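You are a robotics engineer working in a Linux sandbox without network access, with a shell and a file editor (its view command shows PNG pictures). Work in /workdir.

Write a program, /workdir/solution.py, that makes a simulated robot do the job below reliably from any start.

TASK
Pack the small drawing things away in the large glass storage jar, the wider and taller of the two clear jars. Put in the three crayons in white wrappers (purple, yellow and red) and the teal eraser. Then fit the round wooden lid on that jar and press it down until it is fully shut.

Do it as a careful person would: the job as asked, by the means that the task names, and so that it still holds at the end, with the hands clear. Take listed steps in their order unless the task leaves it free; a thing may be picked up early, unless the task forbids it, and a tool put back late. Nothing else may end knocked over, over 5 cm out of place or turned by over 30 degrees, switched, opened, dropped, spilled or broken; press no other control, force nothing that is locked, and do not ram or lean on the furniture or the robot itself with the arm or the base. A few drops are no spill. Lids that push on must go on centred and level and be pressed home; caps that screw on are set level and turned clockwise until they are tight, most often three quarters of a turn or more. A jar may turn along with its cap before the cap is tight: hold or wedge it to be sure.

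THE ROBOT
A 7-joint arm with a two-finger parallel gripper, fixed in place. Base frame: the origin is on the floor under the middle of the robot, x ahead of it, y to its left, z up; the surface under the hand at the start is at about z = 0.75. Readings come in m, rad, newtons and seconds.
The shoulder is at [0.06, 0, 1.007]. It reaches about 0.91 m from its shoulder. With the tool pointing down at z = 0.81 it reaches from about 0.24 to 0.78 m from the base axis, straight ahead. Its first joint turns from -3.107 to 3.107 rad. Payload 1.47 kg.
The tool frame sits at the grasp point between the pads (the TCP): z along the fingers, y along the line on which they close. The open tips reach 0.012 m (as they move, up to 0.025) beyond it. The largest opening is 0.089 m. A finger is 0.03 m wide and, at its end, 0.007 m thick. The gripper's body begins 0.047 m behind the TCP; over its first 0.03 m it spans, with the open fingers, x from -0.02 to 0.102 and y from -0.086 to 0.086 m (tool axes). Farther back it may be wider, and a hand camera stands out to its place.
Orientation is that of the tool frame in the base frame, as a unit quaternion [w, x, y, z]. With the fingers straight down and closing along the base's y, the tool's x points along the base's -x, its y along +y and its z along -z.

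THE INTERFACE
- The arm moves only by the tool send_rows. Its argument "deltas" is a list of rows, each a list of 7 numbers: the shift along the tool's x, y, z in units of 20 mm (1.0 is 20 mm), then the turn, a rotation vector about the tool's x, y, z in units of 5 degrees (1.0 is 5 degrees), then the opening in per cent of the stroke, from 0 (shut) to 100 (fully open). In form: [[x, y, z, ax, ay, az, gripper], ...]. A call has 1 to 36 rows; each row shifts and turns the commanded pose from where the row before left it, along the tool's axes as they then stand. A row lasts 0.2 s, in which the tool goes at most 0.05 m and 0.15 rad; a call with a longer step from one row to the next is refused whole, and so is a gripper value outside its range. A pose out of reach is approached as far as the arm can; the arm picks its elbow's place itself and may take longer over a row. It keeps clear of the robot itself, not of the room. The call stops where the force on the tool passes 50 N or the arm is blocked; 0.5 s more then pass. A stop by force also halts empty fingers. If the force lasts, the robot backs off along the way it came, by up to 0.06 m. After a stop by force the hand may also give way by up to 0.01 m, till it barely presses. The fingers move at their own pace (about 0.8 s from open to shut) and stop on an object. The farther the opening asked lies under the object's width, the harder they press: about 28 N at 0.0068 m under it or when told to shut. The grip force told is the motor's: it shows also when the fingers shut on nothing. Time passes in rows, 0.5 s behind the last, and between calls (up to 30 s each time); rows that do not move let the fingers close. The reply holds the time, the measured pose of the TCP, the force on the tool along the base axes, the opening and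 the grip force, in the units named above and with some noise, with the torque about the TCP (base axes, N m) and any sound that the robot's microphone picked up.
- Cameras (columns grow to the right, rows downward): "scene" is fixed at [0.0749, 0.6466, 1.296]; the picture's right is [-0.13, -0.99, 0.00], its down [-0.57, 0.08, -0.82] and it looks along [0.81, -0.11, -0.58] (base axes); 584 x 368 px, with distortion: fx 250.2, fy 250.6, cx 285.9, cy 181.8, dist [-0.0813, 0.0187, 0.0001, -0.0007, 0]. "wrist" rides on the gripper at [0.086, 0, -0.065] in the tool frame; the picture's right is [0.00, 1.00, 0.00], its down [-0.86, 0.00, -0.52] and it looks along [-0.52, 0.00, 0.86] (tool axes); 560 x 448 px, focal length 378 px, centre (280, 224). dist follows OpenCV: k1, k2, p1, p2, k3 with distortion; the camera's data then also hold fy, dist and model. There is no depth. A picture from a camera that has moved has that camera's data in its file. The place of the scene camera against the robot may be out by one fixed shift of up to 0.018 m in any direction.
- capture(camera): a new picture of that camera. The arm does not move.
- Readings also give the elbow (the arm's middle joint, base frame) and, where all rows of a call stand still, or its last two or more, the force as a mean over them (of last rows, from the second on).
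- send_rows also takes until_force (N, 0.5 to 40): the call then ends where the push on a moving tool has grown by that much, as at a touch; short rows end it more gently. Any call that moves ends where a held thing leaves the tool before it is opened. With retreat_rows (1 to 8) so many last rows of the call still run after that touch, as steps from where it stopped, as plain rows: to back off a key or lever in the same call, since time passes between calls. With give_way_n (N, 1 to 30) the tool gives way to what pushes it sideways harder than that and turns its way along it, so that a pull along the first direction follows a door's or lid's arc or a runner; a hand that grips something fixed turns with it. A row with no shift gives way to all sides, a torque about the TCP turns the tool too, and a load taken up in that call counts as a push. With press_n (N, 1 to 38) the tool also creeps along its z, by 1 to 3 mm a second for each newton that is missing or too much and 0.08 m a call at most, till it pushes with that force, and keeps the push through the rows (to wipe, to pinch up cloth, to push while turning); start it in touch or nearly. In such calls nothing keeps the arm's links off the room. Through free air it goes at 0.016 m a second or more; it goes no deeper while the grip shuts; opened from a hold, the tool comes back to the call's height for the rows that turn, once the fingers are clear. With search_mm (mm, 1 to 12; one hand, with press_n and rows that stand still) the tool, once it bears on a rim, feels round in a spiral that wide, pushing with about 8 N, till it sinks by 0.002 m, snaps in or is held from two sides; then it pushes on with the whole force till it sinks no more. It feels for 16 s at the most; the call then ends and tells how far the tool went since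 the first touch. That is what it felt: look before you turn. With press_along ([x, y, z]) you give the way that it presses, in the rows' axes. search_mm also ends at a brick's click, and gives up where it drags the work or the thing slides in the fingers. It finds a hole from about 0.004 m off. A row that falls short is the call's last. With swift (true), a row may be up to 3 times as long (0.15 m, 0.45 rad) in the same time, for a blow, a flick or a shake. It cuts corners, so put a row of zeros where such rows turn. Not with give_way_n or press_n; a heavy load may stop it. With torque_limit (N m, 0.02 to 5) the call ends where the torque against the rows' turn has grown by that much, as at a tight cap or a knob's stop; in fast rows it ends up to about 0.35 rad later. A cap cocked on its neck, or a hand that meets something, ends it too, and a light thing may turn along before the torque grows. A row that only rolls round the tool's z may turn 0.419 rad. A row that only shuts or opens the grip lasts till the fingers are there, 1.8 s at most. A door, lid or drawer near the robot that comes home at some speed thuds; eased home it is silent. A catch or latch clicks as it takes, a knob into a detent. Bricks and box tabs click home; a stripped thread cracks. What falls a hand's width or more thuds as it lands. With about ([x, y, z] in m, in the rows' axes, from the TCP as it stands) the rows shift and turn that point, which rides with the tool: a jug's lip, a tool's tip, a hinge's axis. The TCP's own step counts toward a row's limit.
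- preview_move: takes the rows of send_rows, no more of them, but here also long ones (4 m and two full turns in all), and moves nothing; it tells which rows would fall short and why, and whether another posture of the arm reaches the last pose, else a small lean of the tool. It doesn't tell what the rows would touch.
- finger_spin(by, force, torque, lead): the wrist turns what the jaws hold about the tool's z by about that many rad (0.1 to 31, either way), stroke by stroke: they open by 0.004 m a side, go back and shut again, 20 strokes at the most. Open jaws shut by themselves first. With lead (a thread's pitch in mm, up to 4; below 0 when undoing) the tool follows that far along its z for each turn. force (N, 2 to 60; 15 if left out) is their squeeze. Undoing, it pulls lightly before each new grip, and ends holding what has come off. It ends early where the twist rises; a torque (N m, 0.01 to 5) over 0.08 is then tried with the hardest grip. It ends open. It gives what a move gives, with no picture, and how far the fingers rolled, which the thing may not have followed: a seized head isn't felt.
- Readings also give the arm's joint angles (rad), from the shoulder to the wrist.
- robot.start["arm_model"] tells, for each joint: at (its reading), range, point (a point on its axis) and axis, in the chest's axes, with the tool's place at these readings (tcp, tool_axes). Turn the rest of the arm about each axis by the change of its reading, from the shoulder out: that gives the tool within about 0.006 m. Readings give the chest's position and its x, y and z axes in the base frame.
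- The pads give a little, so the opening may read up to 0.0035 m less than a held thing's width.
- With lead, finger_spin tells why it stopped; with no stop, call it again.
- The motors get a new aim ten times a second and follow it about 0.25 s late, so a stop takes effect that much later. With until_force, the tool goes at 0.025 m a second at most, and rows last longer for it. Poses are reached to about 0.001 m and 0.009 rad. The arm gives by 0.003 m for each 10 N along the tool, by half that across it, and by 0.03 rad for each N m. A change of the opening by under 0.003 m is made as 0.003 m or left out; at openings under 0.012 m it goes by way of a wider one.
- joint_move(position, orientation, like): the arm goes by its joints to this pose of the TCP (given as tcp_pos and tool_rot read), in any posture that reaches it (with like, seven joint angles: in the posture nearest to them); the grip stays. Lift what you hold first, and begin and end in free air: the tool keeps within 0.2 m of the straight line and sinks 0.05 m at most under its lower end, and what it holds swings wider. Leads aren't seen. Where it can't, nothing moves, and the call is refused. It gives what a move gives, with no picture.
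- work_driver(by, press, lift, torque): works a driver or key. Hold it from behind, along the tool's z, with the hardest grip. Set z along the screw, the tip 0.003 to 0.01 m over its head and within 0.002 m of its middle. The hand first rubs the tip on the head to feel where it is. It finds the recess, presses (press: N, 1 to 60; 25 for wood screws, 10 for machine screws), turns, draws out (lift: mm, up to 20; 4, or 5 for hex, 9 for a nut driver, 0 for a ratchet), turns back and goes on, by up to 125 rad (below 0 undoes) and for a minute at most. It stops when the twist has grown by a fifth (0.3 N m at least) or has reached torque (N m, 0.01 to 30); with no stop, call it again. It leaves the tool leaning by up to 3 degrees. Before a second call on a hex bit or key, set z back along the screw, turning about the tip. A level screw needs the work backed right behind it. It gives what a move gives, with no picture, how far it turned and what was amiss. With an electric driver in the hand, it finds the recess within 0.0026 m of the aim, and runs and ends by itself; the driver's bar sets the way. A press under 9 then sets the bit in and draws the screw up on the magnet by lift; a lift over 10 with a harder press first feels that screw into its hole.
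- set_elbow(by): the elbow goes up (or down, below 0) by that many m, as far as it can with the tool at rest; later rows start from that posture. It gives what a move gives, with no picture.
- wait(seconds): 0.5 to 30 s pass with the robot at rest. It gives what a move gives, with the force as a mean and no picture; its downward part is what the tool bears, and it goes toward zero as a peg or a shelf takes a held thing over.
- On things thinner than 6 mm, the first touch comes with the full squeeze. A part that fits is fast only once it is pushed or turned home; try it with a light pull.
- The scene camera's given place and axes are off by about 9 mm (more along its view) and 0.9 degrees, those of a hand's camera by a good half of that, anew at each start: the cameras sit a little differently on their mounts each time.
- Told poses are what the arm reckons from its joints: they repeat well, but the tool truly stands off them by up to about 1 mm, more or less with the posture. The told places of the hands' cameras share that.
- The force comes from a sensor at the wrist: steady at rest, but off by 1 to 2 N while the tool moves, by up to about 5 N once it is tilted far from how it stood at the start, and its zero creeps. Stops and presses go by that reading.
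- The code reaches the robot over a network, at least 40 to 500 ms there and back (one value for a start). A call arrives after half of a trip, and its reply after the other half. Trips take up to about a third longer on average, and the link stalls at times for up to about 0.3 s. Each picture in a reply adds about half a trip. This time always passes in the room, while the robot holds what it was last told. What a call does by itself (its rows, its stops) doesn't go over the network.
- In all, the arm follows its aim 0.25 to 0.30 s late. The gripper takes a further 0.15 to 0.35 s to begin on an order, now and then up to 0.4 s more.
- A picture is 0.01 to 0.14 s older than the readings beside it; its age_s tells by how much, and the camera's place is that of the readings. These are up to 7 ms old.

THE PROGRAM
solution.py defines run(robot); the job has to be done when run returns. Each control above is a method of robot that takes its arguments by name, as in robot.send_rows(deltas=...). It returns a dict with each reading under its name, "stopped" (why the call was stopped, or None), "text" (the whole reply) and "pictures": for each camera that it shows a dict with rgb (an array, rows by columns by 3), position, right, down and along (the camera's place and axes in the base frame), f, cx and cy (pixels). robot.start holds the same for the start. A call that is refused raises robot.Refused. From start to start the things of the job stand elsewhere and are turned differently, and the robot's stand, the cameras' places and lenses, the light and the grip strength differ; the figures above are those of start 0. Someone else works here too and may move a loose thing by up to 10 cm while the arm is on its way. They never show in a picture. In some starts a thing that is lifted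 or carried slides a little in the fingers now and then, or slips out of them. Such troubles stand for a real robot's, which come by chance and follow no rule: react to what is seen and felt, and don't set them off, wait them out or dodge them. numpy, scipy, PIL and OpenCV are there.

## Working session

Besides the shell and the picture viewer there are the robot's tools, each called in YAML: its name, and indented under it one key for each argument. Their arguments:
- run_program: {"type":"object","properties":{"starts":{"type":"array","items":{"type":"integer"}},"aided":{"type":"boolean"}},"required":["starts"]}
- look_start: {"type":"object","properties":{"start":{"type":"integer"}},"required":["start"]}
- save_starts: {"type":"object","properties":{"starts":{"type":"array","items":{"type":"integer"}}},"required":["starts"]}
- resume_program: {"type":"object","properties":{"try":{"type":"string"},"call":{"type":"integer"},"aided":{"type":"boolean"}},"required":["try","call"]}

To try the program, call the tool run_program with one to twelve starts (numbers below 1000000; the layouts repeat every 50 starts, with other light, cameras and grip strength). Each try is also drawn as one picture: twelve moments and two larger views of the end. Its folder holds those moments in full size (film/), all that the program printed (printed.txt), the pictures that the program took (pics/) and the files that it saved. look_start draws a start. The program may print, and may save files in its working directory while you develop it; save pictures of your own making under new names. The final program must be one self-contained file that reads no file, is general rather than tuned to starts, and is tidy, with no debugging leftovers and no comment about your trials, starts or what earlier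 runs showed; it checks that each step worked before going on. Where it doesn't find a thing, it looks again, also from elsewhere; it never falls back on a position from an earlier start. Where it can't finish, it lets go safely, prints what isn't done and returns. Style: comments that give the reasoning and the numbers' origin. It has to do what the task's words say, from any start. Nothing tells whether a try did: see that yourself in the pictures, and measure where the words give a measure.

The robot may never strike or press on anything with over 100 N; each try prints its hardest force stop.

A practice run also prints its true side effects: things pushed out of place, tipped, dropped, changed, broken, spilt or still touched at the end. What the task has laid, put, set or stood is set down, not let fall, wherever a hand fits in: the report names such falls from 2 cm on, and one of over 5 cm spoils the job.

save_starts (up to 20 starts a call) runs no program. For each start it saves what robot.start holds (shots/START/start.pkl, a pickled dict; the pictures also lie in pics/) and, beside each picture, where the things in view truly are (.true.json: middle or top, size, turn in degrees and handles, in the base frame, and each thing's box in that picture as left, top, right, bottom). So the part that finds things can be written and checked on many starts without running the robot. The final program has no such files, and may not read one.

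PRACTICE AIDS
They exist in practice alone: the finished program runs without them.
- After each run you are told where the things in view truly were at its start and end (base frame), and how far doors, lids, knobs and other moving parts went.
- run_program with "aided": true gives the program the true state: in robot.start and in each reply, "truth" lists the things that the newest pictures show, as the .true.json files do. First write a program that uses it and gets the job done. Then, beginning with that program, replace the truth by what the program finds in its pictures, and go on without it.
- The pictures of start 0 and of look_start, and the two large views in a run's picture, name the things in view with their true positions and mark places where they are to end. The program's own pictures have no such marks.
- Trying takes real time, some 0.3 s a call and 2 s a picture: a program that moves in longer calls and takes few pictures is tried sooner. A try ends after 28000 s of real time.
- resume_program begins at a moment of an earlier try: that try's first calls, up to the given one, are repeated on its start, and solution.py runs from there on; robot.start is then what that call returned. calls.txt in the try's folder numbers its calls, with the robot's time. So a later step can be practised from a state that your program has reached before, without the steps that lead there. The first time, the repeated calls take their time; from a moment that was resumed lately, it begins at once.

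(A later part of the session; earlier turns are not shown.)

```bash
cd /workdir; cat dev/geo.py dev/view.py dev/kin.py dev/plan.py
```

```text
"""Packs three crayons and an eraser into the large glass jar, fits its wooden lid and presses it shut.

Everything is found with the wrist camera, whose mount is first calibrated on the table's paint stains.
The small things are taken by one end with a leaning hand, so that they hang down when the hand is
turned over the jar, and are let go as deep inside as the hand fits.
The lid (0.100 m across) is wider than the jaws open (0.089 m). So it is slid part way over the table's
edge, taken by its faces, laid on the jar far side first, and pressed home with shut fingers.

Lengths are in m, angles in rad and forces in N, in the base frame, unless said otherwise.
A pose is a pair (place of the TCP, matrix whose columns are the tool's axes).
"""
import collections
import contextlib
import functools
import itertools

import cv2
import numpy as np
from scipy.optimize import least_squares, minimize
from scipy.spatial.transform import Rotation

# From the robot's description.
TABLE = 0.75
STROKE = 0.089
FINGER = 0.015      # half a finger's width
REACH = 0.92
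CAMERA_PLACE = np.array([0.086, 0.0, -0.065])
CAMERA_AXES = np.array([[0.0, 1.0, 0.0], [-0.8552, 0.0, -0.5182], [-0.5182, 0.0, 0.8552]]).T

# The things' sizes. The lid is a wooden flange as wide as the jar, on a plug with a grey gasket.
JAR_RADIUS, JAR_HEIGHT, JAR_WALL = 0.050, 0.164, 0.003
LID_RADIUS, PLUG_RADIUS, FLANGE, PLUG = 0.050, 0.0455, 0.015, 0.010
LID_HEIGHT = FLANGE + PLUG
RIM = TABLE + JAR_HEIGHT
Item = collections.namedtuple("Item", "colour name length width height")
ITEMS = [Item("purple", "purple crayon", 0.092, 0.008, 0.008), Item("yellow", "yellow crayon", 0.092, 0.008, 0.008),
         Item("red", "red crayon", 0.092, 0.008, 0.008), Item("teal", "teal eraser", 0.062, 0.022, 0.012)]

# The things' colours as log(red / green) and log(blue / green), less the same of the table top.
# Such ratios do not change with the light's strength or the camera's colour cast.
COLOURS = {"purple": (0.21, 0.41), "red": (0.69, 0.0), "yellow": (0.15, -0.51), "teal": (-0.58, 0.06),
           "wood": (0.20, -0.38)}
WHITE = np.array([0.04, 0.0])

UP = np.array([0.0, 0.0, 1.0])


class Trouble(Exception):
    """A step went wrong in a way that a fresh attempt may mend."""


def unit(vector):
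    return np.asarray(vector, float) / np.linalg.norm(vector)


def turn(rotation_vector):
    return Rotation.from_rotvec(np.asarray(rotation_vector, float)).as_matrix()


def level(angle):
    """The level unit vector(s) at this angle from the base's x."""
    return np.stack([np.cos(angle), np.sin(angle), np.zeros_like(angle, dtype=float)], -1)


def angle_of(vector):
    return np.arctan2(vector[1], vector[0])


def wrap(angle):
    return (angle + np.pi) % (2 * np.pi) - np.pi


def at_height(place, z):
    return np.r_[place[:2], z]


def apart(a, b):
    """The distance between places as seen from above."""
    return np.linalg.norm(a[..., :2] - b[..., :2], axis=-1)


def block(x, y, z, spacing):
    """Points on the faces of a box with these (low, high) bounds."""
    axes = [np.linspace(a, b, 2 + int(abs(b - a) / spacing)) for a, b in (x, y, z)]
    grid = np.stack(np.meshgrid(*axes, indexing="ij"), -1)
    skin = np.ones(grid.shape[:3], bool)
    skin[1:-1, 1:-1, 1:-1] = False
    return grid[skin]


def tip_reach(opening):
    """How far the finger tips stand out beyond the TCP: 0.012 m open, 0.025 m shut, on an arc."""
    return 0.025 - 0.013 * (opening / STROKE) ** 2
# ---------------------------------------------------------------- pictures

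def sample(image, pixels):
    """Bilinear samples of an image at an array of (column, row) places; 0 outside it."""
    flat = np.asarray(pixels, np.float32).reshape(-1, 2)
    padded = np.zeros((-(-len(flat) // 1024) * 1024, 2), np.float32)     # remap takes no very long rows
    padded[:len(flat)] = flat
    out = cv2.remap(image, padded.reshape(-1, 1024, 2), None, cv2.INTER_LINEAR, borderMode=cv2.BORDER_CONSTANT)
    return out.reshape(len(padded), -1)[:len(flat)].reshape(pixels.shape[:-1] + image.shape[2:])


class Camera:
    """What all views of the wrist camera share, learnt from the first ones."""

    def __init__(self):
        self.mount = np.zeros(6)    # the error of its told pose: a shift and a rotation vector in its own axes
        self.cast = None            # the table top's colour ratios


class View:
    """A picture of the wrist camera. `tone` holds for each pixel the log of the brightness and the two
    colour ratios, all less the table's; `free` is 0 where the fingers or their load hide the scene."""

    def __init__(self, picture, opening, camera):
        self.camera = camera
        self.told_place = np.array(picture["position"], float)
        self.told_axes = Rotation.from_matrix(np.c_[picture["right"], picture["down"], picture["along"]]).as_matrix()
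        self.f, self.centre = picture["f"], np.array([picture["cx"] - 0.5, picture["cy"] - 0.5])

        self.log = np.log(picture["rgb"].astype(np.float32) + 8)    # the 8 keeps the grain of dark pixels small
        red, green, blue = np.moveaxis(cv2.GaussianBlur(self.log, (0, 0), 0.7), -1, 0)
        tone = np.dstack([(red + green + blue) / 3, red - green, blue - green])
        table = np.median(tone[tone[..., 0] > np.percentile(tone[..., 0], 75) - 0.5], 0)    # most of the bright part
        if camera.cast is None:
            camera.cast = table[1:]
        self.tone = tone - np.r_[table[0], camera.cast].astype(np.float32)

        self.free = np.zeros(self.log.shape[:2], np.float32)
        self.free[3:-3, 3:-3] = 1
        for side in (-1, 1):
            finger = np.array([[x, side * (opening / 2 + y), tip_reach(opening) + z] for x in (-0.017, 0.017)
                               for y, z in ((-0.003, 0.002), (0.010, 0.002), (-0.003, -0.055), (0.03, -0.055))])
            self.hide(self.told_place + (finger - CAMERA_PLACE) @ CAMERA_AXES @ self.told_axes.T)

    @property
    def place(self):
        return self.told_place + self.told_axes @ self.camera.mount[:3]

    @property
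    def axes(self):
        return self.told_axes @ turn(self.camera.mount[3:])

    def project(self, points):
        local = (points - self.place) @ self.axes
        return self.f * local[..., :2] / np.maximum(local[..., 2:], 1e-3) + self.centre

    def on_plane(self, pixels, z):
        """Where the rays of these pixels meet the level plane at z."""
        flat = (pixels - self.centre) / self.f
        rays = np.concatenate([flat, np.ones_like(flat[..., :1])], -1) @ self.axes.T
        return self.place + rays * ((z - self.place[2]) / np.minimum(rays[..., 2:], -1e-3))

    def at(self, image, points):
        """The values of an image of this view where these points show."""
        return sample(image, self.project(points))

    def sees(self, points):
        return self.at(self.free, points) > 0.99

    def cover(self, points):
        """For each pixel, whether a convex body with these corners covers it."""
        hull = cv2.convexHull(np.round(self.project(points)).astype(np.int32))
        return cv2.fillConvexPoly(np.zeros_like(self.free), hull, 1) > 0

    def hide(self, points):
        self.free[self.cover(points)] = 0

    def likeness(self, colour, darkest=-1.7):
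        """For each pixel, 0 to 1: how fully it shows this colour. Very dark pixels have no sure colour."""
        wanted = np.array(COLOURS[colour], np.float32)
        share = self.tone[..., 1:] @ wanted / (wanted @ wanted)
        stray = np.abs(self.tone[..., 1:] @ (wanted[::-1] * np.float32([1, -1]))) / (wanted @ wanted)
        lit = np.clip((self.tone[..., 0] - darkest) / 0.4, 0, 1)
        return np.clip(share, 0, 1) * np.exp(-(stray / 0.35) ** 2) * lit * self.free

    def wood(self):
        """For each pixel, 0 to 1: whether it shows light wood, as of the lid or the bamboo mat. The grain
        varies by a quarter. The floor is brown too, but darker than the lid's most shaded side (tone -0.9)."""
        return np.clip(self.likeness("wood") / 0.75, 0, 1) * np.clip((self.tone[..., 0] + 1.2) / 0.2, 0, 1)

    def clutter(self):
        """For each pixel, 0 to 1: whether it shows something else than bare table. Pale stains and
        shadows count little; the mat, tools and strong stains count fully."""
        odd = np.maximum(np.linalg.norm(self.tone[..., 1:], axis=-1) / 0.15, -self.tone[..., 0] / 0.5)
        return np.clip(odd - 1, 0, 1) * self.free

    def drops(self, image, points, across, span):
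        """On a line through each point, `span` either way along `across`: where the image falls most
        steeply, and by how much it falls from end to end (0 if the line is not all in view)."""
        offsets = np.linspace(-span, span, 41)
        lines = points[:, None] + across[:, None] * offsets[:, None]
        profile = self.at(image, lines)
        slope = profile[:, :-4] - profile[:, 4:]
        weights = np.clip(slope - 0.5 * slope.max(1, keepdims=True), 0, None) + 1e-9
        depth = (profile[:, :8].mean(1) - profile[:, -8:].mean(1)) * self.sees(lines).all(1)
        return weights @ offsets[2:-2] / weights.sum(1), depth


def at_table(points):
    return points * [1, 1, 0] + TABLE * UP


def table_map(view, step, margin):
    """The fine detail of the table top as seen from above, `step` m a cell, to 0.4 m round the camera.
    Also gives the cells that have `margin` cells of bright table all round them, and each cell's place."""
    low, high = np.round((view.place[:2] - 0.4) / step), np.round((view.place[:2] + 0.4) / step)
    x, y = np.meshgrid(np.arange(low[0], high[0]) * step, np.arange(low[1], high[1]) * step)
    cells = np.stack([x, y, np.full_like(x, TABLE)], -1)
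    pixels = view.project(cells)
    colours = sample(view.log, pixels)
    usable = ((sample(view.free, pixels) > 0.99) & (apart(cells, view.place) < 0.4)
              & (colours.mean(-1) > np.percentile(view.log.mean(-1), 75) - 0.9))
    usable = cv2.erode(usable.astype(np.uint8), np.ones((2 * margin + 1,) * 2), borderValue=0) > 0
    return cv2.GaussianBlur(colours, (0, 0), 1.0) - cv2.GaussianBlur(colours, (0, 0), 5), usable, cells


def peak_of(fit):
    """The (column, row) of a correlation's peak to a fraction of a cell; None if it is weak or a ridge."""
    _, best, _, (u, v) = cv2.minMaxLoc(fit)
    if best < 0.6 or not (0 < u < fit.shape[1] - 1 and 0 < v < fit.shape[0] - 1):
        return None
    patch = fit[v - 1:v + 2, u - 1:u + 2].astype(float)
    slope = np.array([patch[1, 2] - patch[1, 0], patch[2, 1] - patch[0, 1]]) / 2
    cross = (patch[2, 2] + patch[0, 0] - patch[0, 2] - patch[2, 0]) / 4
    bend = -np.array([[patch[1, 2] + patch[1, 0] - 2 * best, cross], [cross, patch[2, 1] + patch[0, 1] - 2 * best]])
    return None if np.linalg.eigvalsh(bend)[0] < 0.04 else np.array([u, v]) + np.linalg.solve(bend, slope)


def table_matches(views):
    """For pairs of views, the pixels at which they show the same patches of the table's stains."""
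    # Patches of 33 mm are sought 18 mm round: twice what the mount's told error does at 0.45 m.
    step, half, slack = 0.001, 16, 18
    maps = [(view, *table_map(view, step, half + 4)) for view in views]
    for (a, detail_a, usable_a, cells_a), (b, detail_b, usable_b, cells_b) in itertools.combinations(maps, 2):
        di, dj = np.round((cells_a[0, 0, :2] - cells_b[0, 0, :2]) / step).astype(int)
        here, there = [], []
        for j, i in np.argwhere(usable_a[::28, ::28]) * 28:
            m, n, r = j + dj, i + di, half + slack
            if not (r <= m < usable_b.shape[0] - r and r <= n < usable_b.shape[1] - r and usable_b[m, n]):
                continue
            patch = detail_a[j - half:j + half + 1, i - half:i + half + 1]
            peak = peak_of(cv2.matchTemplate(detail_b[m - r:m + r + 1, n - r:n + r + 1], patch, cv2.TM_CCOEFF_NORMED))
            if peak is not None:
                here.append(cells_a[j, i])
                there.append(cells_b[m, n] + np.r_[(peak - slack) * step, 0])
        if here:
            yield a, a.project(np.array(here)), b, b.project(np.array(there))


def calibrate(camera, views):
    """Sets the camera's mount so that the stains fall on the same places of the table from every view."""
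    matches = list(table_matches(views))
    if not matches:
        return
    spread = np.array([0.005] * 3 + [0.009] * 3)    # the mount's error, as the robot's description gives it

    def misfit(trial, scale):
        camera.mount = trial * spread
        gaps = [(a.on_plane(in_a, TABLE) - b.on_plane(in_b, TABLE))[:, :2].ravel() for a, in_a, b, in_b in matches]
        return np.r_[np.concatenate(gaps) / scale, 0.5 * trial]

    # Ever narrower robust fits shed the matches on things that stand above the table.
    trial = camera.mount / spread
    for scale in (0.003, 0.001, 0.0004):
        trial = least_squares(misfit, trial, loss="cauchy", args=(scale,)).x
    camera.mount = trial * spread
    note("cal", len(matches), np.median(np.abs(misfit(trial, 1)[:-6])), camera.mount)
# ---------------------------------------------------------------- poses and postures

def tool_down(heading, pitch=0.0, roll=0.0):
    """Tool axes with the fingers down and the camera looking toward `heading`. A pitch over 0 swings
    the fingers that way and lowers the camera; a roll swings them along the line of the jaws."""
    return turn(heading * UP) @ turn([roll, 0, 0]) @ np.diag([-1.0, 1.0, -1.0]) @ turn([0, -pitch, 0])


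def tool_level(heading, side, dip=0.0):
    """Tool axes with the fingers toward `heading`, `dip` under the level, one over the other.
    With side +1 the tool's y is up and the camera on the left; with -1 the hand is the other way round."""
    z = np.cos(dip) * level(heading) - np.sin(dip) * UP
    x = side * level(heading + np.pi / 2)
    return np.c_[x, np.cross(z, x), z]


def camera_pose(place, target, heading):
    """The pose that puts the camera at `place`, aimed at `target`, the picture's down toward `heading`."""
    along = unit(target - place)
    down = unit(level(heading) - along * (level(heading) @ along))
    tool = Rotation.from_matrix(np.c_[np.cross(down, along), down, along] @ CAMERA_AXES.T).as_matrix()
    return place - tool @ CAMERA_PLACE, tool


def rotation_between(tool, goal):
    """The rotation vector, in the tool's axes, that turns it to `goal`."""
    return Rotation.from_matrix(tool.T @ goal).as_rotvec()


def in_steps(poses, step, angle=0.1):
    """The straight moves from each pose to the next, cut into steps of at most `step` and `angle`."""
    yield poses[0]
    for (place, tool), (end, goal) in zip(poses, poses[1:]):
        spin = rotation_between(tool, goal)
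        n = 1 + int(max(np.linalg.norm(end - place) / step, np.linalg.norm(spin) / angle))
        for share in np.arange(1, n + 1) / n:
            yield place + share * (end - place), tool @ turn(share * spin)


class Kinematics:
    """The arm's model, to tell beforehand which moves it can make and where its links go."""
< truncated lines 312-461 >

def cheapest(options, attempt, most=150):
    """Options are (cost, choice). attempt(choice) gives None or (plan, further cost), and is slow,
    so it is only called while it can matter. Gives the best plan, its choice and its cost."""
    best, least = None, np.inf
    for cost, choice in sorted(options, key=lambda option: option[0])[:most]:
        if cost >= least:
            break
        found = attempt(choice)
        if found and cost + found[1] < least:
            best, least = (found[0], choice), cost + found[1]
    if best is None:
        raise Trouble("the hand finds no way there")
    note("plan", attempt.__qualname__.split(".")[0], least)
    return *best, least


# ---- the small things

# flip: from which end; skew: of the jaws from square; offset: of the grip from the middle, in lengths;
# gap: between the item and each open finger
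Style = collections.namedtuple("Style", "flip skew pitch roll offset gap")
OFFSETS = {0.25: 0, 0.1: 0.6, 0.4: 1.8, -0.1: 2.2, -0.3: 3}     # with their costs: under 0 the item has farther to fall
Grasp = collections.namedtuple("Grasp", "poses opening held")   # poses: near and down; held: points of the item


def grasp_at(seen, style):
    """The grasp in which the fingers' lowest corners close on the item 1 mm over the table."""
    item, lie = seen.item, seen.lie
    tool = tool_down(lie[2] + style.flip + style.skew, style.pitch, style.roll)
    opening = item.width / np.cos(style.skew) + 2 * FINGER * abs(np.tan(style.skew)) + 2 * style.gap
    grip = at_height(lie, TABLE) + style.offset * item.length * level(lie[2] + style.flip)
    corner = tool @ [-FINGER, 0, tip_reach(item.width)]
    place = at_height(grip - corner, TABLE + 0.001 - (hand_points(item.width) @ tool[2]).min())
    squared = grip + (body(item, lie) - grip) @ turn(style.skew * UP).T     # the jaws turn it so as they close
    return Grasp([(place + 0.07 * UP, tool), (place, tool)], round(opening, 3), (squared - place) @ tool)


def plan_grasp(arm, seen, posts, others, tried):
    """The Way to an item, the Style and the cost. A grip near one end, with the hand leaning some 0.7 rad
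    away from the other, makes the item hang steeply once the hand leans the other way over the jar."""
    options, around = [], Surroundings(seen, others)
    for style in itertools.starmap(Style, itertools.product(
            (0, np.pi), (0, -0.3, 0.3, -0.6, 0.6), (-0.72, -0.6, -0.45, -0.3), (0, -0.15, 0.15), OFFSETS,
            (0.008, 0.004))):
        grasp = grasp_at(seen, style)
        hand, shut, held = (placed(points, grasp.poses[-1])
                            for points in (hand_points(grasp.opening), hand_points(seen.item.width), grasp.held))
        room = clearance(hand, posts)
        if room < 0.004 or (style.offset < 0 and style.pitch > -0.7):       # the latter would not fit in the mouth
            continue
        swept = [points[points[:, 2] < TABLE + 0.018] for points in (hand, shut)]       # the mat's humps are that high
        if style.skew:
            swept += list(np.linspace(body(seen.item, seen.lie), held, 4)[1:])
        options.append((2.5 * abs(style.skew) + 8 * abs(style.roll) + 5 * abs(style.pitch + 0.68)
                        + OFFSETS[style.offset] + 150 * (0.008 - style.gap)
                        + 120 * max(0, 0.025 - room) + 400 * max(0, 0.003 - clearance(held, posts))
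                        + around.cost(np.concatenate(swept)) + 15 * outreach(hand, grasp.poses[-1][0], arm)
                        + sum(1 + (old == style) for old in tried if old.flip == style.flip), style))

    def attempt(style):
        grasp = grasp_at(seen, style)
        return reach_down(arm, grasp.poses, hand_points(grasp.opening), posts)

    return cheapest(options, attempt, 400)


def plan_drop(arm, held, opening, jar):
    """The Way that lowers a held item into the jar as far as the hand fits, opened to `opening`."""
    bearing, hand = arm.bearing(jar), hand_points(opening)
    inside = np.r_[held, hand[hand[:, 2] > -0.015]]
    options = []
    for swing, pitch, lean in itertools.product(np.radians(np.arange(-120, 121, 30)), (0.45, 0.3, 0.15, 0),
                                                (0, 0.12, 0.25, 0.4)):     # leaning outward reaches farther
        heading = bearing + np.pi + swing
        tool = turn(-lean * level(bearing + np.pi / 2)) @ tool_down(heading, pitch)
        # What goes in is centred in the mouth; what is over the glass, or 8 mm from it, stays 7 mm above the rim.
        extent = inside @ tool.T @ turn(heading * UP)
        centred = -turn(heading * UP) @ at_height(extent.min(0) + extent.max(0), 0) / 2, tool
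        gap = JAR_RADIUS - JAR_WALL - np.linalg.norm(placed(inside, centred)[:, :2], axis=1).max()
        points = placed(hand, centred)
        z = RIM + 0.007 - points[np.linalg.norm(points[:, :2], axis=1) > JAR_RADIUS - JAR_WALL - 0.008, 2].min()
        place, lowest = at_height(jar + centred[0], z), z + (held @ tool[2]).min()
        if gap > 0.003:
            options.append((200 * max(0, 0.016 - gap) + 20 * (lowest - TABLE) + 0.3 * abs(swing) + lean,
                            [(place + (RIM + 0.025 - lowest) * UP, tool), (place, tool)]))

    def attempt(poses):
        found = reach_down(arm, poses[:1], np.r_[hand, held], [jar_post(jar)])
        return found and arm.solve(poses[1], found[0].joints) is not None and (
            Way(found[0].poses + poses[1:], found[0].joints), found[1])

    return cheapest(options, attempt)[0]


# ---- the lid

PINCH_OPENING = 0.05        # 12 mm clear of either face
EDGE_INSET = 0.020          # the lid's middle ends this far inside the edge: steady, and 25 mm of plug stand over
HINGE_DIP = np.radians(18)  # lifts the lid's near side by 30 mm, so that the lower finger stays over the rim
Pinch = collections.namedtuple("Pinch", "way lift middle")      # middle: of the lid, in the tool frame
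# Two parted fingers cradle the lid, so that it cannot stray from a push. Flipped, the camera goes ahead,
# over the lid. Narrower and rolled away from the jar, the hand is no wider than the lid on that side.
Push = collections.namedtuple("Push", "start end flip opening roll")
CRADLES = [(flip, opening, roll) for opening, roll in ((0.05, 0), (0.03, 0.35), (0.03, -0.35)) for flip in (0, np.pi)]


def lid_points(middle):
    """Points round the edges of a lid that is held by its faces, in the tool frame."""
    ring = LID_RADIUS * level(np.radians(np.arange(0, 360, 15.0)))[:, [0, 2, 1]]
    return np.concatenate([middle + ring + [0, y, 0] for y in (-LID_HEIGHT / 2, LID_HEIGHT / 2)])


def push_poses(push):
    """The poses of a push: above, 8 mm behind the lid, and at the end. The tips are low on the flange."""
    ahead = unit(at_height(push.end - push.start, 0))
    tool = tool_down(angle_of(ahead) + push.flip, roll=push.roll)
    behind = FINGER + np.sqrt(LID_RADIUS ** 2 - (push.opening / 2) ** 2)
    first, last = (at_height(lid, TABLE + PLUG) - (behind + gap) * ahead - tip_reach(push.opening) * tool[:, 2]
                   for lid, gap in ((push.start, 0.008), (push.end, 0)))
    return [(first + 0.05 * UP, tool), (first, tool), (last, tool)]


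def pinch_options(arm, lid, edge, jar):
    """Yields each (Pinch, cost) that takes the overhanging lid by its faces and lifts it."""
    posts, table = [jar_post(jar), *OWN_BASE], [table_post(edge)]
    side = np.sign(wrap(angle_of(edge.inward) - arm.bearing(lid)))
    # Turning the fingers away from the robot moves the wrist out from its base, and the camera off the table.
    for yaw in np.radians([10, 20, 0, 30]):
        heading = angle_of(edge.inward) + side * yaw
        ahead, tool = level(heading), tool_level(heading, side)
        # The lower finger's nearer corner stays 4 mm off the table, and has 9 mm or more of the plug.
        short = max(0.030, (edge.inset(lid) + 0.004 + FINGER * np.sin(yaw)) / np.cos(yaw))
        if short > PLUG_RADIUS - 0.009:
            continue
        middle = np.array([0, 0, short + tip_reach(LID_HEIGHT)])
        grip = at_height(lid, TABLE + LID_HEIGHT / 2) - tool @ middle
        back = grip - 0.045 * ahead
        poses = [(at_height(back, TRAVEL + 0.06), tool), (back, tool), (grip, tool)]
        come = route(arm, poses[:2], hand_points(PINCH_OPENING), posts + table)
        joints = None if come is None else arm.follow(in_steps(poses, 0.04), come[0].joints)
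        if joints is None or clearance(placed(hand_points(LID_HEIGHT), poses[-1]), table) < 0.002:
            continue
        # The lid goes in over the table as soon as the lower finger is clear of the top.
        for inward in (0.045, 0.02, 0.0):
            lift = [(grip + up * UP + on * ahead, tool) for up, on in ((0, 0), (0.024, 0), (0.026, inward), (0.25, inward))]
            leave = route(arm, lift, np.r_[hand_points(LID_HEIGHT), lid_points(middle)], posts, joints[-1])
            if leave:
                cost = come[1] + leave[1] + 150 * (short - 0.030) + 10 * (0.045 - inward) + abs(yaw - 0.17)
                yield Pinch(Way(poses, come[0].joints), lift, middle), cost
                break


def plan_pinch(arm, lid, edge, jar):
    """The best (Pinch, cost) for the lid where it lies, or None."""
    return min(pinch_options(arm, lid, edge, jar), key=lambda option: option[1], default=None)


def push_between(arm, start, end, jar, tried):
    """The best way to slide the lid over the table from `start` to `end`, as ((Way, Push), cost), or None."""
    if apart(np.linspace(start, end, 20), jar).min() < min(JAR_RADIUS + LID_RADIUS + 0.01, apart(start, jar) - 0.001):
        return None
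    best = None
    for push in (Push(start, end, *cradle) for cradle in CRADLES):
        poses, hand = push_poses(push), hand_points(push.opening)
        cost = 4 * abs(push.roll) + 15 * outreach(placed(hand, poses[1]), start, arm) + 2 * sum(
            apart(start, old.start) < 0.02 and unit(end - start) @ unit(old.end - old.start) > 0.9 for old in tried)
        if (best is None or cost < best[1]) and clearance(placed(hand, poses[1]), [jar_post(jar)]) > 0.004:
            found = reach_down(arm, poses, hand, [jar_post(jar)])
            if found and (best is None or cost + found[1] < best[1]):
                best = (found[0], push), cost + found[1]
    return best


def plan_push(arm, lid, edge, jar, view, tried):
    """The Way and the Push that take the lid to a spot of the edge where it can be pinched.
    Where no one push does so well, they are the first of two."""
    along, clutter = np.cross(UP, edge.inward), view.clutter()
    nearest = lid + (EDGE_INSET - edge.inset(lid)) * edge.inward
    spots = [nearest + shift * along for shift in np.linspace(-0.36, 0.36, 25)]
    stops = [lid] + [lid + far * level(angle) for far in (0.05, 0.11, 0.2)
                     for angle in angle_of(along) + np.radians(np.arange(0, 360, 20))]

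    @functools.lru_cache(None)
    def first_push(stop):
        return push_between(arm, lid, stops[stop], jar, tried) if stop else (None, 0)

    @functools.lru_cache(None)
    def pinch_cost(spot):
        found = plan_pinch(arm, spots[spot], edge, jar)
        return 1.5 * found[1] if found else np.inf

    def attempt(choice):
        stop, spot = choice
        first = first_push(stop)
        last = first and pinch_cost(spot) < np.inf and push_between(arm, stops[stop], spots[spot], jar, tried)
        if not last:
            return None
        track = np.r_[np.linspace(lid, stops[stop], 8), np.linspace(stops[stop], spots[spot], 8)]
        ground = np.concatenate([disc(at, LID_RADIUS, 0.02) for at in track])
        ground = ground[(apart(ground, lid) > LID_RADIUS + 0.015) & (edge.inset(ground) > 0.01)]
        rough = view.at(clutter, at_table(ground)).mean() if len(ground) else 0
        return first[0] or last[0], first[1] + last[1] + pinch_cost(spot) + 10 * rough

    # The last push runs at most 60 degrees off square to the edge, and a stop on the way is well on the table.
    options = [(2.5 * (stop > 0) + 6 * (apart(lid, via) + apart(via, end)), (stop, spot))
               for stop, via in enumerate(stops) for spot, end in enumerate(spots)
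               if (stop == 0 or edge.inset(via) > LID_RADIUS) and edge.inset(via) - EDGE_INSET > 0.5 * apart(via, end)]
    return cheapest(options, attempt, len(options))[0]


def hinge_poses(jar, middle, heading, side):
    """Poses that set the far edge of the held lid's flange on the jar's rim: near, and touching.
    When the lid swings down about that edge, its plug goes into the mouth. Set short, the edge would slip in;
    set long by up to 4 mm, the plug still enters and draws it back. So the aim is 1.5 mm long."""
    tool = tool_level(heading, side, HINGE_DIP)
    hinge = middle + [0, side * (PLUG - LID_HEIGHT / 2), LID_RADIUS]
    place = at_height(jar, RIM) + (LID_RADIUS + 0.0015) * level(heading) - tool @ hinge
    return [(place + 0.04 * UP, tool), (place, tool)]


def plan_hinge(arm, pose, joints, middle, side, jar):
    """The Way from `pose` that carries the lid to the jar, flange up, and the heading there."""
    load = np.r_[hand_points(LID_HEIGHT), lid_points(middle)]
    place, tool = pose
    # A lid that lay flange down is rolled over on the way, 0.06 m higher so that the camera swings clear.
    rolls = [[]] if side * tool[2, 1] > 0 else [
        [(place + 0.06 * UP, tool @ turn(way * roll * UP)) for roll in (0, np.pi / 2, np.pi)] for way in (-1, 1)]

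    def attempt(choice):
        heading, roll = choice
        near, touch = hinge_poses(jar, middle, heading, side)
        found = route(arm, [pose, *roll, (near[0] + 0.025 * UP, near[1])], load, [jar_post(jar), *OWN_BASE], joints)
        away = touch[0] - 0.05 * level(heading)
        rest = found and route(arm, [*found[0].poses, touch, (away, touch[1]), (away + 0.15 * UP, touch[1])],
                               load, OWN_BASE, joints)
        return rest and (Way(found[0].poses + [near, touch], joints),
                         max(found[1], rest[1]) + 15 * outreach(placed(load, touch), jar, arm))

    # Across the line from the base by about 55 degrees, the arm is at ease for near and far jars alike.
    options = [(abs(abs(swing) - np.radians(55)), (arm.bearing(jar) + swing, roll))
               for swing in np.radians(np.arange(-100, 101, 10.0)) for roll in rolls]
    way, (heading, _), _ = cheapest(options, attempt)
    return way, heading


def plan_press(arm, spot):
    """The Way that sets the shut fingers on this spot of the lid's top, at its height when it is home.
    For a far jar the hand has to lean, and then bears with the fingers' corner."""
    def attempt(lean):
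        tool = tool_down(arm.bearing(spot) + np.pi, -lean)
        place = at_height(spot, RIM + FLANGE) - tool @ [-FINGER if lean else 0, 0, tip_reach(0)]
        return reach_down(arm, [(place + 0.045 * UP, tool), (place, tool)], hand_points(0), [])

    return cheapest([(4 * lean, lean) for lean in (0, 0.08, 0.16, 0.3)], attempt)[0]
```

```bash
cd /workdir; cat dev/arm.py dev/desk.py
```

```text
# ---------------------------------------------------------------- moving

class Arm(Kinematics):
    def __init__(self, robot):
        super().__init__(robot.start)
        self.robot, self.now = robot, robot.start       # now: the newest readings
        self.jaws = STROKE                              # the opening asked for
        self.snapped = False                            # whether a snap has been heard
        self.camera = Camera()

    @property
    def place(self):
        return np.array(self.now["tcp_pos"], float)

    @property
    def tool(self):
        return Rotation.from_quat(np.roll(self.now["tool_rot"], -1)).as_matrix()

    @property
    def pose(self):
        return self.place, self.tool

    @property
    def joints(self):
        return np.array(self.now["joint angles"], float)

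    @property
    def opening(self):
        return self.now["opening"]

    @property
    def loaded(self):
        """Whether something keeps the jaws from shutting. The grip force would show on nothing, too."""
        return self.jaws == 0 and self.opening > 0.003

    def holds(self, *widths):
        """Whether the jaws hold something of one of these widths. The pads give by up to 3.5 mm."""
        return self.loaded and any(-0.0036 < self.opening - width < 0.0025 for width in widths)

    def send(self, rows, **options):
        """Sends rows of (shift, turn) in m and rad; gives the reason if the call was stopped."""
        units = [0.02] * 3 + [np.radians(5)] * 3
        for first in range(0, len(rows), 36):
            deltas = [(row / units).tolist() + [100 * self.jaws / STROKE] for row in np.array(rows[first:first + 36])]
            try:
                self.now = self.robot.send_rows(deltas=deltas, **options)
            except self.robot.Refused as refusal:
                raise Trouble(f"a move was refused ({refusal})") from refusal
            self.snapped |= "snap" in self.now["text"]
            if self.now["stopped"]:
                break
        return self.now["stopped"]

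    def pause(self, rows, **options):
        return self.send(np.zeros((rows, 6)), **options)

    def glide(self, poses, step=0.03, **options):
        """Moves straight through these poses, `step` a row; gives the reason if it was stopped."""
        stops = list(in_steps([self.pose, *poses], step))
        return self.send([np.r_[tool.T @ (end - place), rotation_between(tool, goal)]
                          for (place, tool), (end, goal) in zip(stops, stops[1:])], **options)

    def shift(self, *shifts, step=0.03, **options):
        """As glide, through places that are given from where the tool is."""
        return self.glide([(self.place + shift, self.tool) for shift in shifts], step, **options)

    def go(self, poses, step=0.03, within=0.002):
        """Glides through free air and makes sure of the last pose, as rows add up small errors on a long way."""
        place, tool = poses[-1]
        for _ in range(3):
            stopped = self.glide(poses, step)
            off, askew = np.linalg.norm(self.place - place), np.linalg.norm(rotation_between(self.tool, tool))
            if stopped or off > 0.03 or (off < within and askew < 0.012):
                break
            poses = poses[-1:]
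        if off > within + 0.002 or askew > 0.03:
            raise Trouble(f"the arm did not get there ({stopped})")

    def bear(self, force, places):
        """Presses straight down with this force while the TCP moves level through these places, 1 mm a row.
        The arm gives sideways as it bears down, so even a press on the spot needs its place."""
        path = in_steps([self.pose] + [(at_height(place, self.place[2]), self.tool) for place in places], 0.001)
        shifts = np.r_[np.diff([place for place, _ in path], axis=0) @ self.tool, np.zeros((4, 3))]
        self.send(np.c_[shifts, 0 * shifts], press_n=force, press_along=(-self.tool[2]).tolist())

    def rise(self):
        """Lifts the hand clear: back from under the lid if it is level, then up till all of it is at travel height."""
        z = TRAVEL - 0.025 - (hand_points(STROKE) @ self.tool[2]).min()
        if self.place[2] < z - 0.03 and self.tool[2, 2] > -0.5:
            self.shift(-0.04 * level(angle_of(self.tool[:, 2])), step=0.01)
        for _ in range(3):
            if self.place[2] > z - 0.03:
                return
            # Upright for as much of 0.1 m as it can, which takes the fingers out of the jar. Far out
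            # the rest has to slant toward the base, close in away from it.
            outward, up = level(self.bearing(self.place)), z - self.place[2]
            first = self.first_in_reach([min(up, lift) * UP for lift in (0.1, 0.07, 0.04)])
            self.shift(first, self.first_in_reach([up * UP - pull * outward for pull in (0, 0.04, 0.08, 0.13, -0.05)]))
        if self.place[2] < z - 0.05:
            raise Trouble("the hand does not come clear")

    def first_in_reach(self, shifts):
        return next((shift for shift in shifts if self.solve((self.place + shift, self.tool), self.joints) is not None),
                    shifts[0])

    def swing(self, way):
        """Goes by the joints, above everything, to the first pose of a Way."""
        self.rise()
        self.joint_move(*way.poses[0], way.joints)

    def joint_move(self, place, tool, joints, halvings=3):
        """A swing that is refused, as one that sags by 0.05 m is, is made in halves, by a middle that is not low."""
        orientation = np.roll(Rotation.from_matrix(tool).as_quat(), 1)
        try:
            self.now = self.robot.joint_move(position=place.tolist(), orientation=orientation.tolist(),
                                             like=joints.tolist())
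        except self.robot.Refused as refusal:
            note("refused", halvings, self.joints, joints)
            posture = (self.joints + joints) / 2
            middle, axes = self.forward(posture)[:2]
            middle[2] = max(middle[2], min(self.place[2], place[2]))
            posture = self.solve((middle, axes), posture)
            if posture is None or not halvings:
                raise Trouble(f"a swing was refused ({refusal})") from refusal
            self.joint_move(middle, axes, posture, halvings - 1)
            self.joint_move(place, tool, joints, halvings - 1)
        if np.linalg.norm(self.place - place) > 0.01:
            raise Trouble(f"a swing fell short ({self.now['stopped']})")

    def grip(self, opening):
        """Sets the jaws and waits for them: they begin up to 0.75 s late."""
        if opening != self.jaws:
            self.jaws = opening
            self.pause(3)

    def look(self):
        self.pause(1)       # a picture is up to 0.14 s older than its camera's told place
        return View(self.robot.capture(camera="wrist")["pictures"]["wrist"], self.opening, self.camera)
# ---------------------------------------------------------------- keeping track of the things

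# Stations for overviews, 0.49 m over the table: the camera's bearing (degrees) and distance from the base,
# the bearing of its aim, and a twist (rad) that lays the picture's length along the table. The first set
# covers what the arm can reach; the second has the same from other sides, past the jar and the fingers.
SURVEY = [(73, 0.62, 63, 0.3), (42, 0.56, 42, 0.0), (9, 0.62, 21, -0.3)]
SECOND_SURVEY = [(25, 0.50, 5, 0.0), (30, 0.70, 35, 0.0), (60, 0.70, 55, 0.0), (68, 0.50, 85, 0.0)]

# The share of the jar's outline that has to fit before a step goes on. A place with no jar scores up to
# about 0.7; less fits from close by, where the hand and its load hide and shade the glass.
JAR_MATCH = {"over": 0.72, "inside": 0.5, "beside": 0.4}


class Desk:
    """Where the things are, and the looking that keeps this up to date: someone else may move them."""

    def __init__(self, arm):
        self.arm = arm
        self.jar = None             # the middle of its foot
        self.lid = None             # the middle of its top, while it lies on the table
        self.edge = None
        self.lying = {}             # the newest Sighting of each item that is on the table
        self.jar_in_doubt = True
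        self.failed_match = {}
        self.needed_match = dict(JAR_MATCH)
        self.calibration_views = []

    def look_from(self, place, target, heading):
        """The view from this place, or None if the arm cannot put the camera there."""
        pose = camera_pose(place, target, heading)
        joints = self.arm.solve(pose)
        if joints is None or joints[3] < 0.75:
            return None
        self.arm.rise()
        if not self.arm.loaded:
            self.arm.grip(STROKE)       # open fingers hide least
        self.arm.swing(Way([pose], joints))
        return self.arm.look()

    def look_at(self, target, offset, heading):
        """The view of `target` from `offset` away, or from as little nearer to the base as it takes."""
        for pull in (0.0, 0.05, 0.1, 0.15, 0.2, 0.3):
            view = self.look_from(target + offset - pull * level(self.arm.bearing(target)), target, heading)
            if view:
                return view
        raise Trouble("the camera cannot be brought there")

    def overviews(self, stations):
        views = [self.look_from(distance * level(np.radians(bearing)) + (TABLE + 0.49) * UP,
                                0.64 * level(np.radians(aim)) + TABLE * UP, np.radians(aim) + np.pi + twist)
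                 for bearing, distance, aim, twist in stations]
        return [view for view in views if view]

    def calibrate(self, views):
        """Six views from well apart fix the camera's mount; more add nothing."""
        if len(self.calibration_views) < 6:
            self.calibration_views += views
            calibrate(self.arm.camera, self.calibration_views)

    def survey(self):
        views, start = self.overviews(SURVEY), self.arm.robot.start
        self.calibrate([View(start["pictures"]["wrist"], start["opening"], self.arm.camera), *views])
        self.locate_jar(views)
        self.enter(views, ITEMS)

    def best_sighting(self, views, item):
        """The surest Sighting of an item on the table in these views, or None."""
        found = [seen for seen in (find_item(view, item) for view in views)
                 if seen.sure > SURE and not through_jar(seen.view, self.jar, at_height(seen.lie, TABLE))]
        note("enter", item.colour, [(round(f.sure, 2), f.lie) for f in found])
        return max(found, key=lambda seen: seen.sure, default=None)

    def enter(self, views, items):
        """Notes where these views have the items and the lid on the table."""
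        for item in items:
            seen = self.best_sighting(views, item)
            if seen and (item not in self.lying or seen.sure > self.lying[item].sure):
                self.lying[item] = seen
        top, sure = max((find_lid(view, TABLE + LID_HEIGHT) for view in views), key=lambda fit: fit[1])
        note("enter lid", top, sure)
        if sure > 0.4:
            self.lid = top

    def posts(self):
        return [jar_post(self.jar)] + ([] if self.lid is None else [(*self.lid[:2], LID_RADIUS, LID_HEIGHT)])

    def others(self, item):
        return [seen for other, seen in self.lying.items() if other != item]

    # ---- the jar

    def locate_jar(self, views=()):
        """Finds the jar where it stood or else in overviews, and measures it with three close views round it."""
        rough = self.jar
        for stations in ([], SURVEY, SECOND_SURVEY + SURVEY)[rough is None:]:
            if stations:
                views = views or self.overviews(stations)
                table = disc(TABLE * UP, REACH - JAR_RADIUS, 0.004)
                rough = search_jar(views, table[np.any([view.sees(table) for view in views], 0)])[0]
            close = [self.look_at(rough + 0.07 * UP, 0.32 * UP - 0.16 * level(heading), heading)
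                     for heading in self.arm.bearing(rough) + np.pi + np.array([-2.1, 0, 2.1])]
            self.calibrate(close)
            jar = search_jar([*close, *views], disc(rough, 0.008, 0.002))[0]
            match, shown = jar_match(close, jar)
            note("jar", rough, jar, match, shown)
            # The open jar scores 0.5 or more here, other places up to 0.3. Less will do at its very place.
            unmoved = self.jar is not None and apart(jar, self.jar) < 0.003
            if match > (0.3 if unmoved else 0.4) and shown > 4:
                # If it never moved, a check that failed only had a poor view, and need do no better next time.
                self.needed_match = {**self.needed_match, **self.failed_match} if unmoved else dict(JAR_MATCH)
                self.jar, self.jar_in_doubt, self.failed_match = jar, False, {}
                return
            views = ()
        raise Trouble("the large jar is not to be seen")

    def settle_doubt(self):
        if self.jar_in_doubt:
            self.locate_jar()

    def jar_shows(self, view, stage):
        """Whether a view from this stage of a step bears out the jar's place. If not, that is in doubt."""
        match, shown = jar_match([view], self.jar)
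        note("jar match", stage, match, shown)
        if match < self.needed_match[stage]:
            self.jar_in_doubt, self.failed_match = True, {stage: match - 0.08}
        return not self.jar_in_doubt

    def watch_jar(self, view):
        """For views that may have the jar by the way: Trouble if it shows somewhere else than it should."""
        jar, match, shown = search_jar([view], disc(self.jar, 0.11, 0.004))
        note("jar watch", jar - self.jar, match, shown)
        if match > 0.75 and shown > 1.8 and apart(jar, self.jar) > 0.008:
            self.jar_in_doubt = True
            raise Trouble("the jar has been moved")

    # ---- the small things

    def seek_item(self, item):
        """Whether the item is on the table. Short of a clear sighting, the second survey is made too."""
        for stations in (SURVEY, SECOND_SURVEY):
            if item not in self.lying or (stations is SECOND_SURVEY and self.lying[item].sure < 0.7):
                self.enter(self.overviews(stations), [item])
        return item in self.lying

    def sight_item(self, item):
        """Looks at the item and its neighbours from where the hand is, and gives its newest Sighting."""
        view, before = self.arm.look(), self.lying[item]
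        self.watch_jar(view)
        for other in set(self.lying) - {item}:
            self.lying[other] = self.best_sighting([view], other) or self.lying[other]
        seen = find_item(view, item)
        note("sight", item.colour, seen.lie, seen.sure, seen.item.width)
        # A weaker fit will do at the very place where the item is expected.
        if seen.sure > 0.4 and (apart(seen.lie, before.lie) < 0.015 or seen.sure > SURE) \
                and apart(seen.lie, self.jar) > JAR_RADIUS:
            # The grip is the same from either end, so the yaw is kept within a quarter turn of the last.
            yaw = before.lie[2] + wrap(2 * (seen.lie[2] - before.lie[2])) / 2
            self.lying[item] = seen._replace(lie=np.r_[seen.lie[:2], yaw])
        elif view.sees(body(before.item, before.lie)).mean() > 0.7:
            del self.lying[item]
            raise Trouble("it is no longer where it lay")
        return self.lying[item]

    # ---- the lid

    def sight_lid(self):
        """Measures the lid on the table, and the edge near it, from above. Gives the view."""
        for ahead in (0.05, 0.05, 0.12):
            for stations in (SURVEY, SECOND_SURVEY):
                if self.lid is None:
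                    self.enter(self.overviews(stations), [])
            if self.lid is None:
                self.jar_in_doubt = True        # it may have been moved with the lid on
                break
            # The camera stands over the table, so that the table's side does not show.
            before, bearing = self.lid, self.arm.bearing(self.lid)
            view = self.look_at(before - ahead * level(bearing), 0.38 * UP + (ahead + 0.02) * level(bearing),
                                bearing + np.pi)
            self.watch_jar(view)
            top, sure = find_lid(view, TABLE + LID_HEIGHT)
            self.lid = top if sure > 0.4 else None
            self.edge = find_edge(view, before, bearing) or self.edge
            note("sight lid", top, sure, self.edge and (self.edge.inset(before if top is None else top), np.degrees(angle_of(self.edge.inward))))
            if self.lid is not None and self.edge and apart(top, before) < 0.04:
                return view
        raise Trouble("it is not to be seen on the table")

    def lid_on_jar(self):
        """The middle of the lid's top if it lies on the jar, where its gasket holds it 2 mm high; else None."""
        bearing = self.arm.bearing(self.jar)
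        view = self.look_at(at_height(self.jar, RIM), 0.27 * UP, bearing + np.pi)
        top, sure = find_lid(view, RIM + FLANGE + 0.002)
        note("lid on jar", None if top is None else top - self.jar, sure)
        return top if sure > 0.3 and apart(top, self.jar) < JAR_RADIUS else None

    def check_lid(self, top):
        """With the hand close over the lid: Trouble unless its face is there."""
        view, face = self.arm.look(), disc(top, 0.8 * LID_RADIUS, 0.005)
        face = face[view.sees(face)]
        note("lid face", len(face), view.at(view.wood(), face).mean() if len(face) else None)
        if len(face) and view.at(view.wood(), face).mean() < 0.85:
            raise Trouble("it is no longer where it lay")
```

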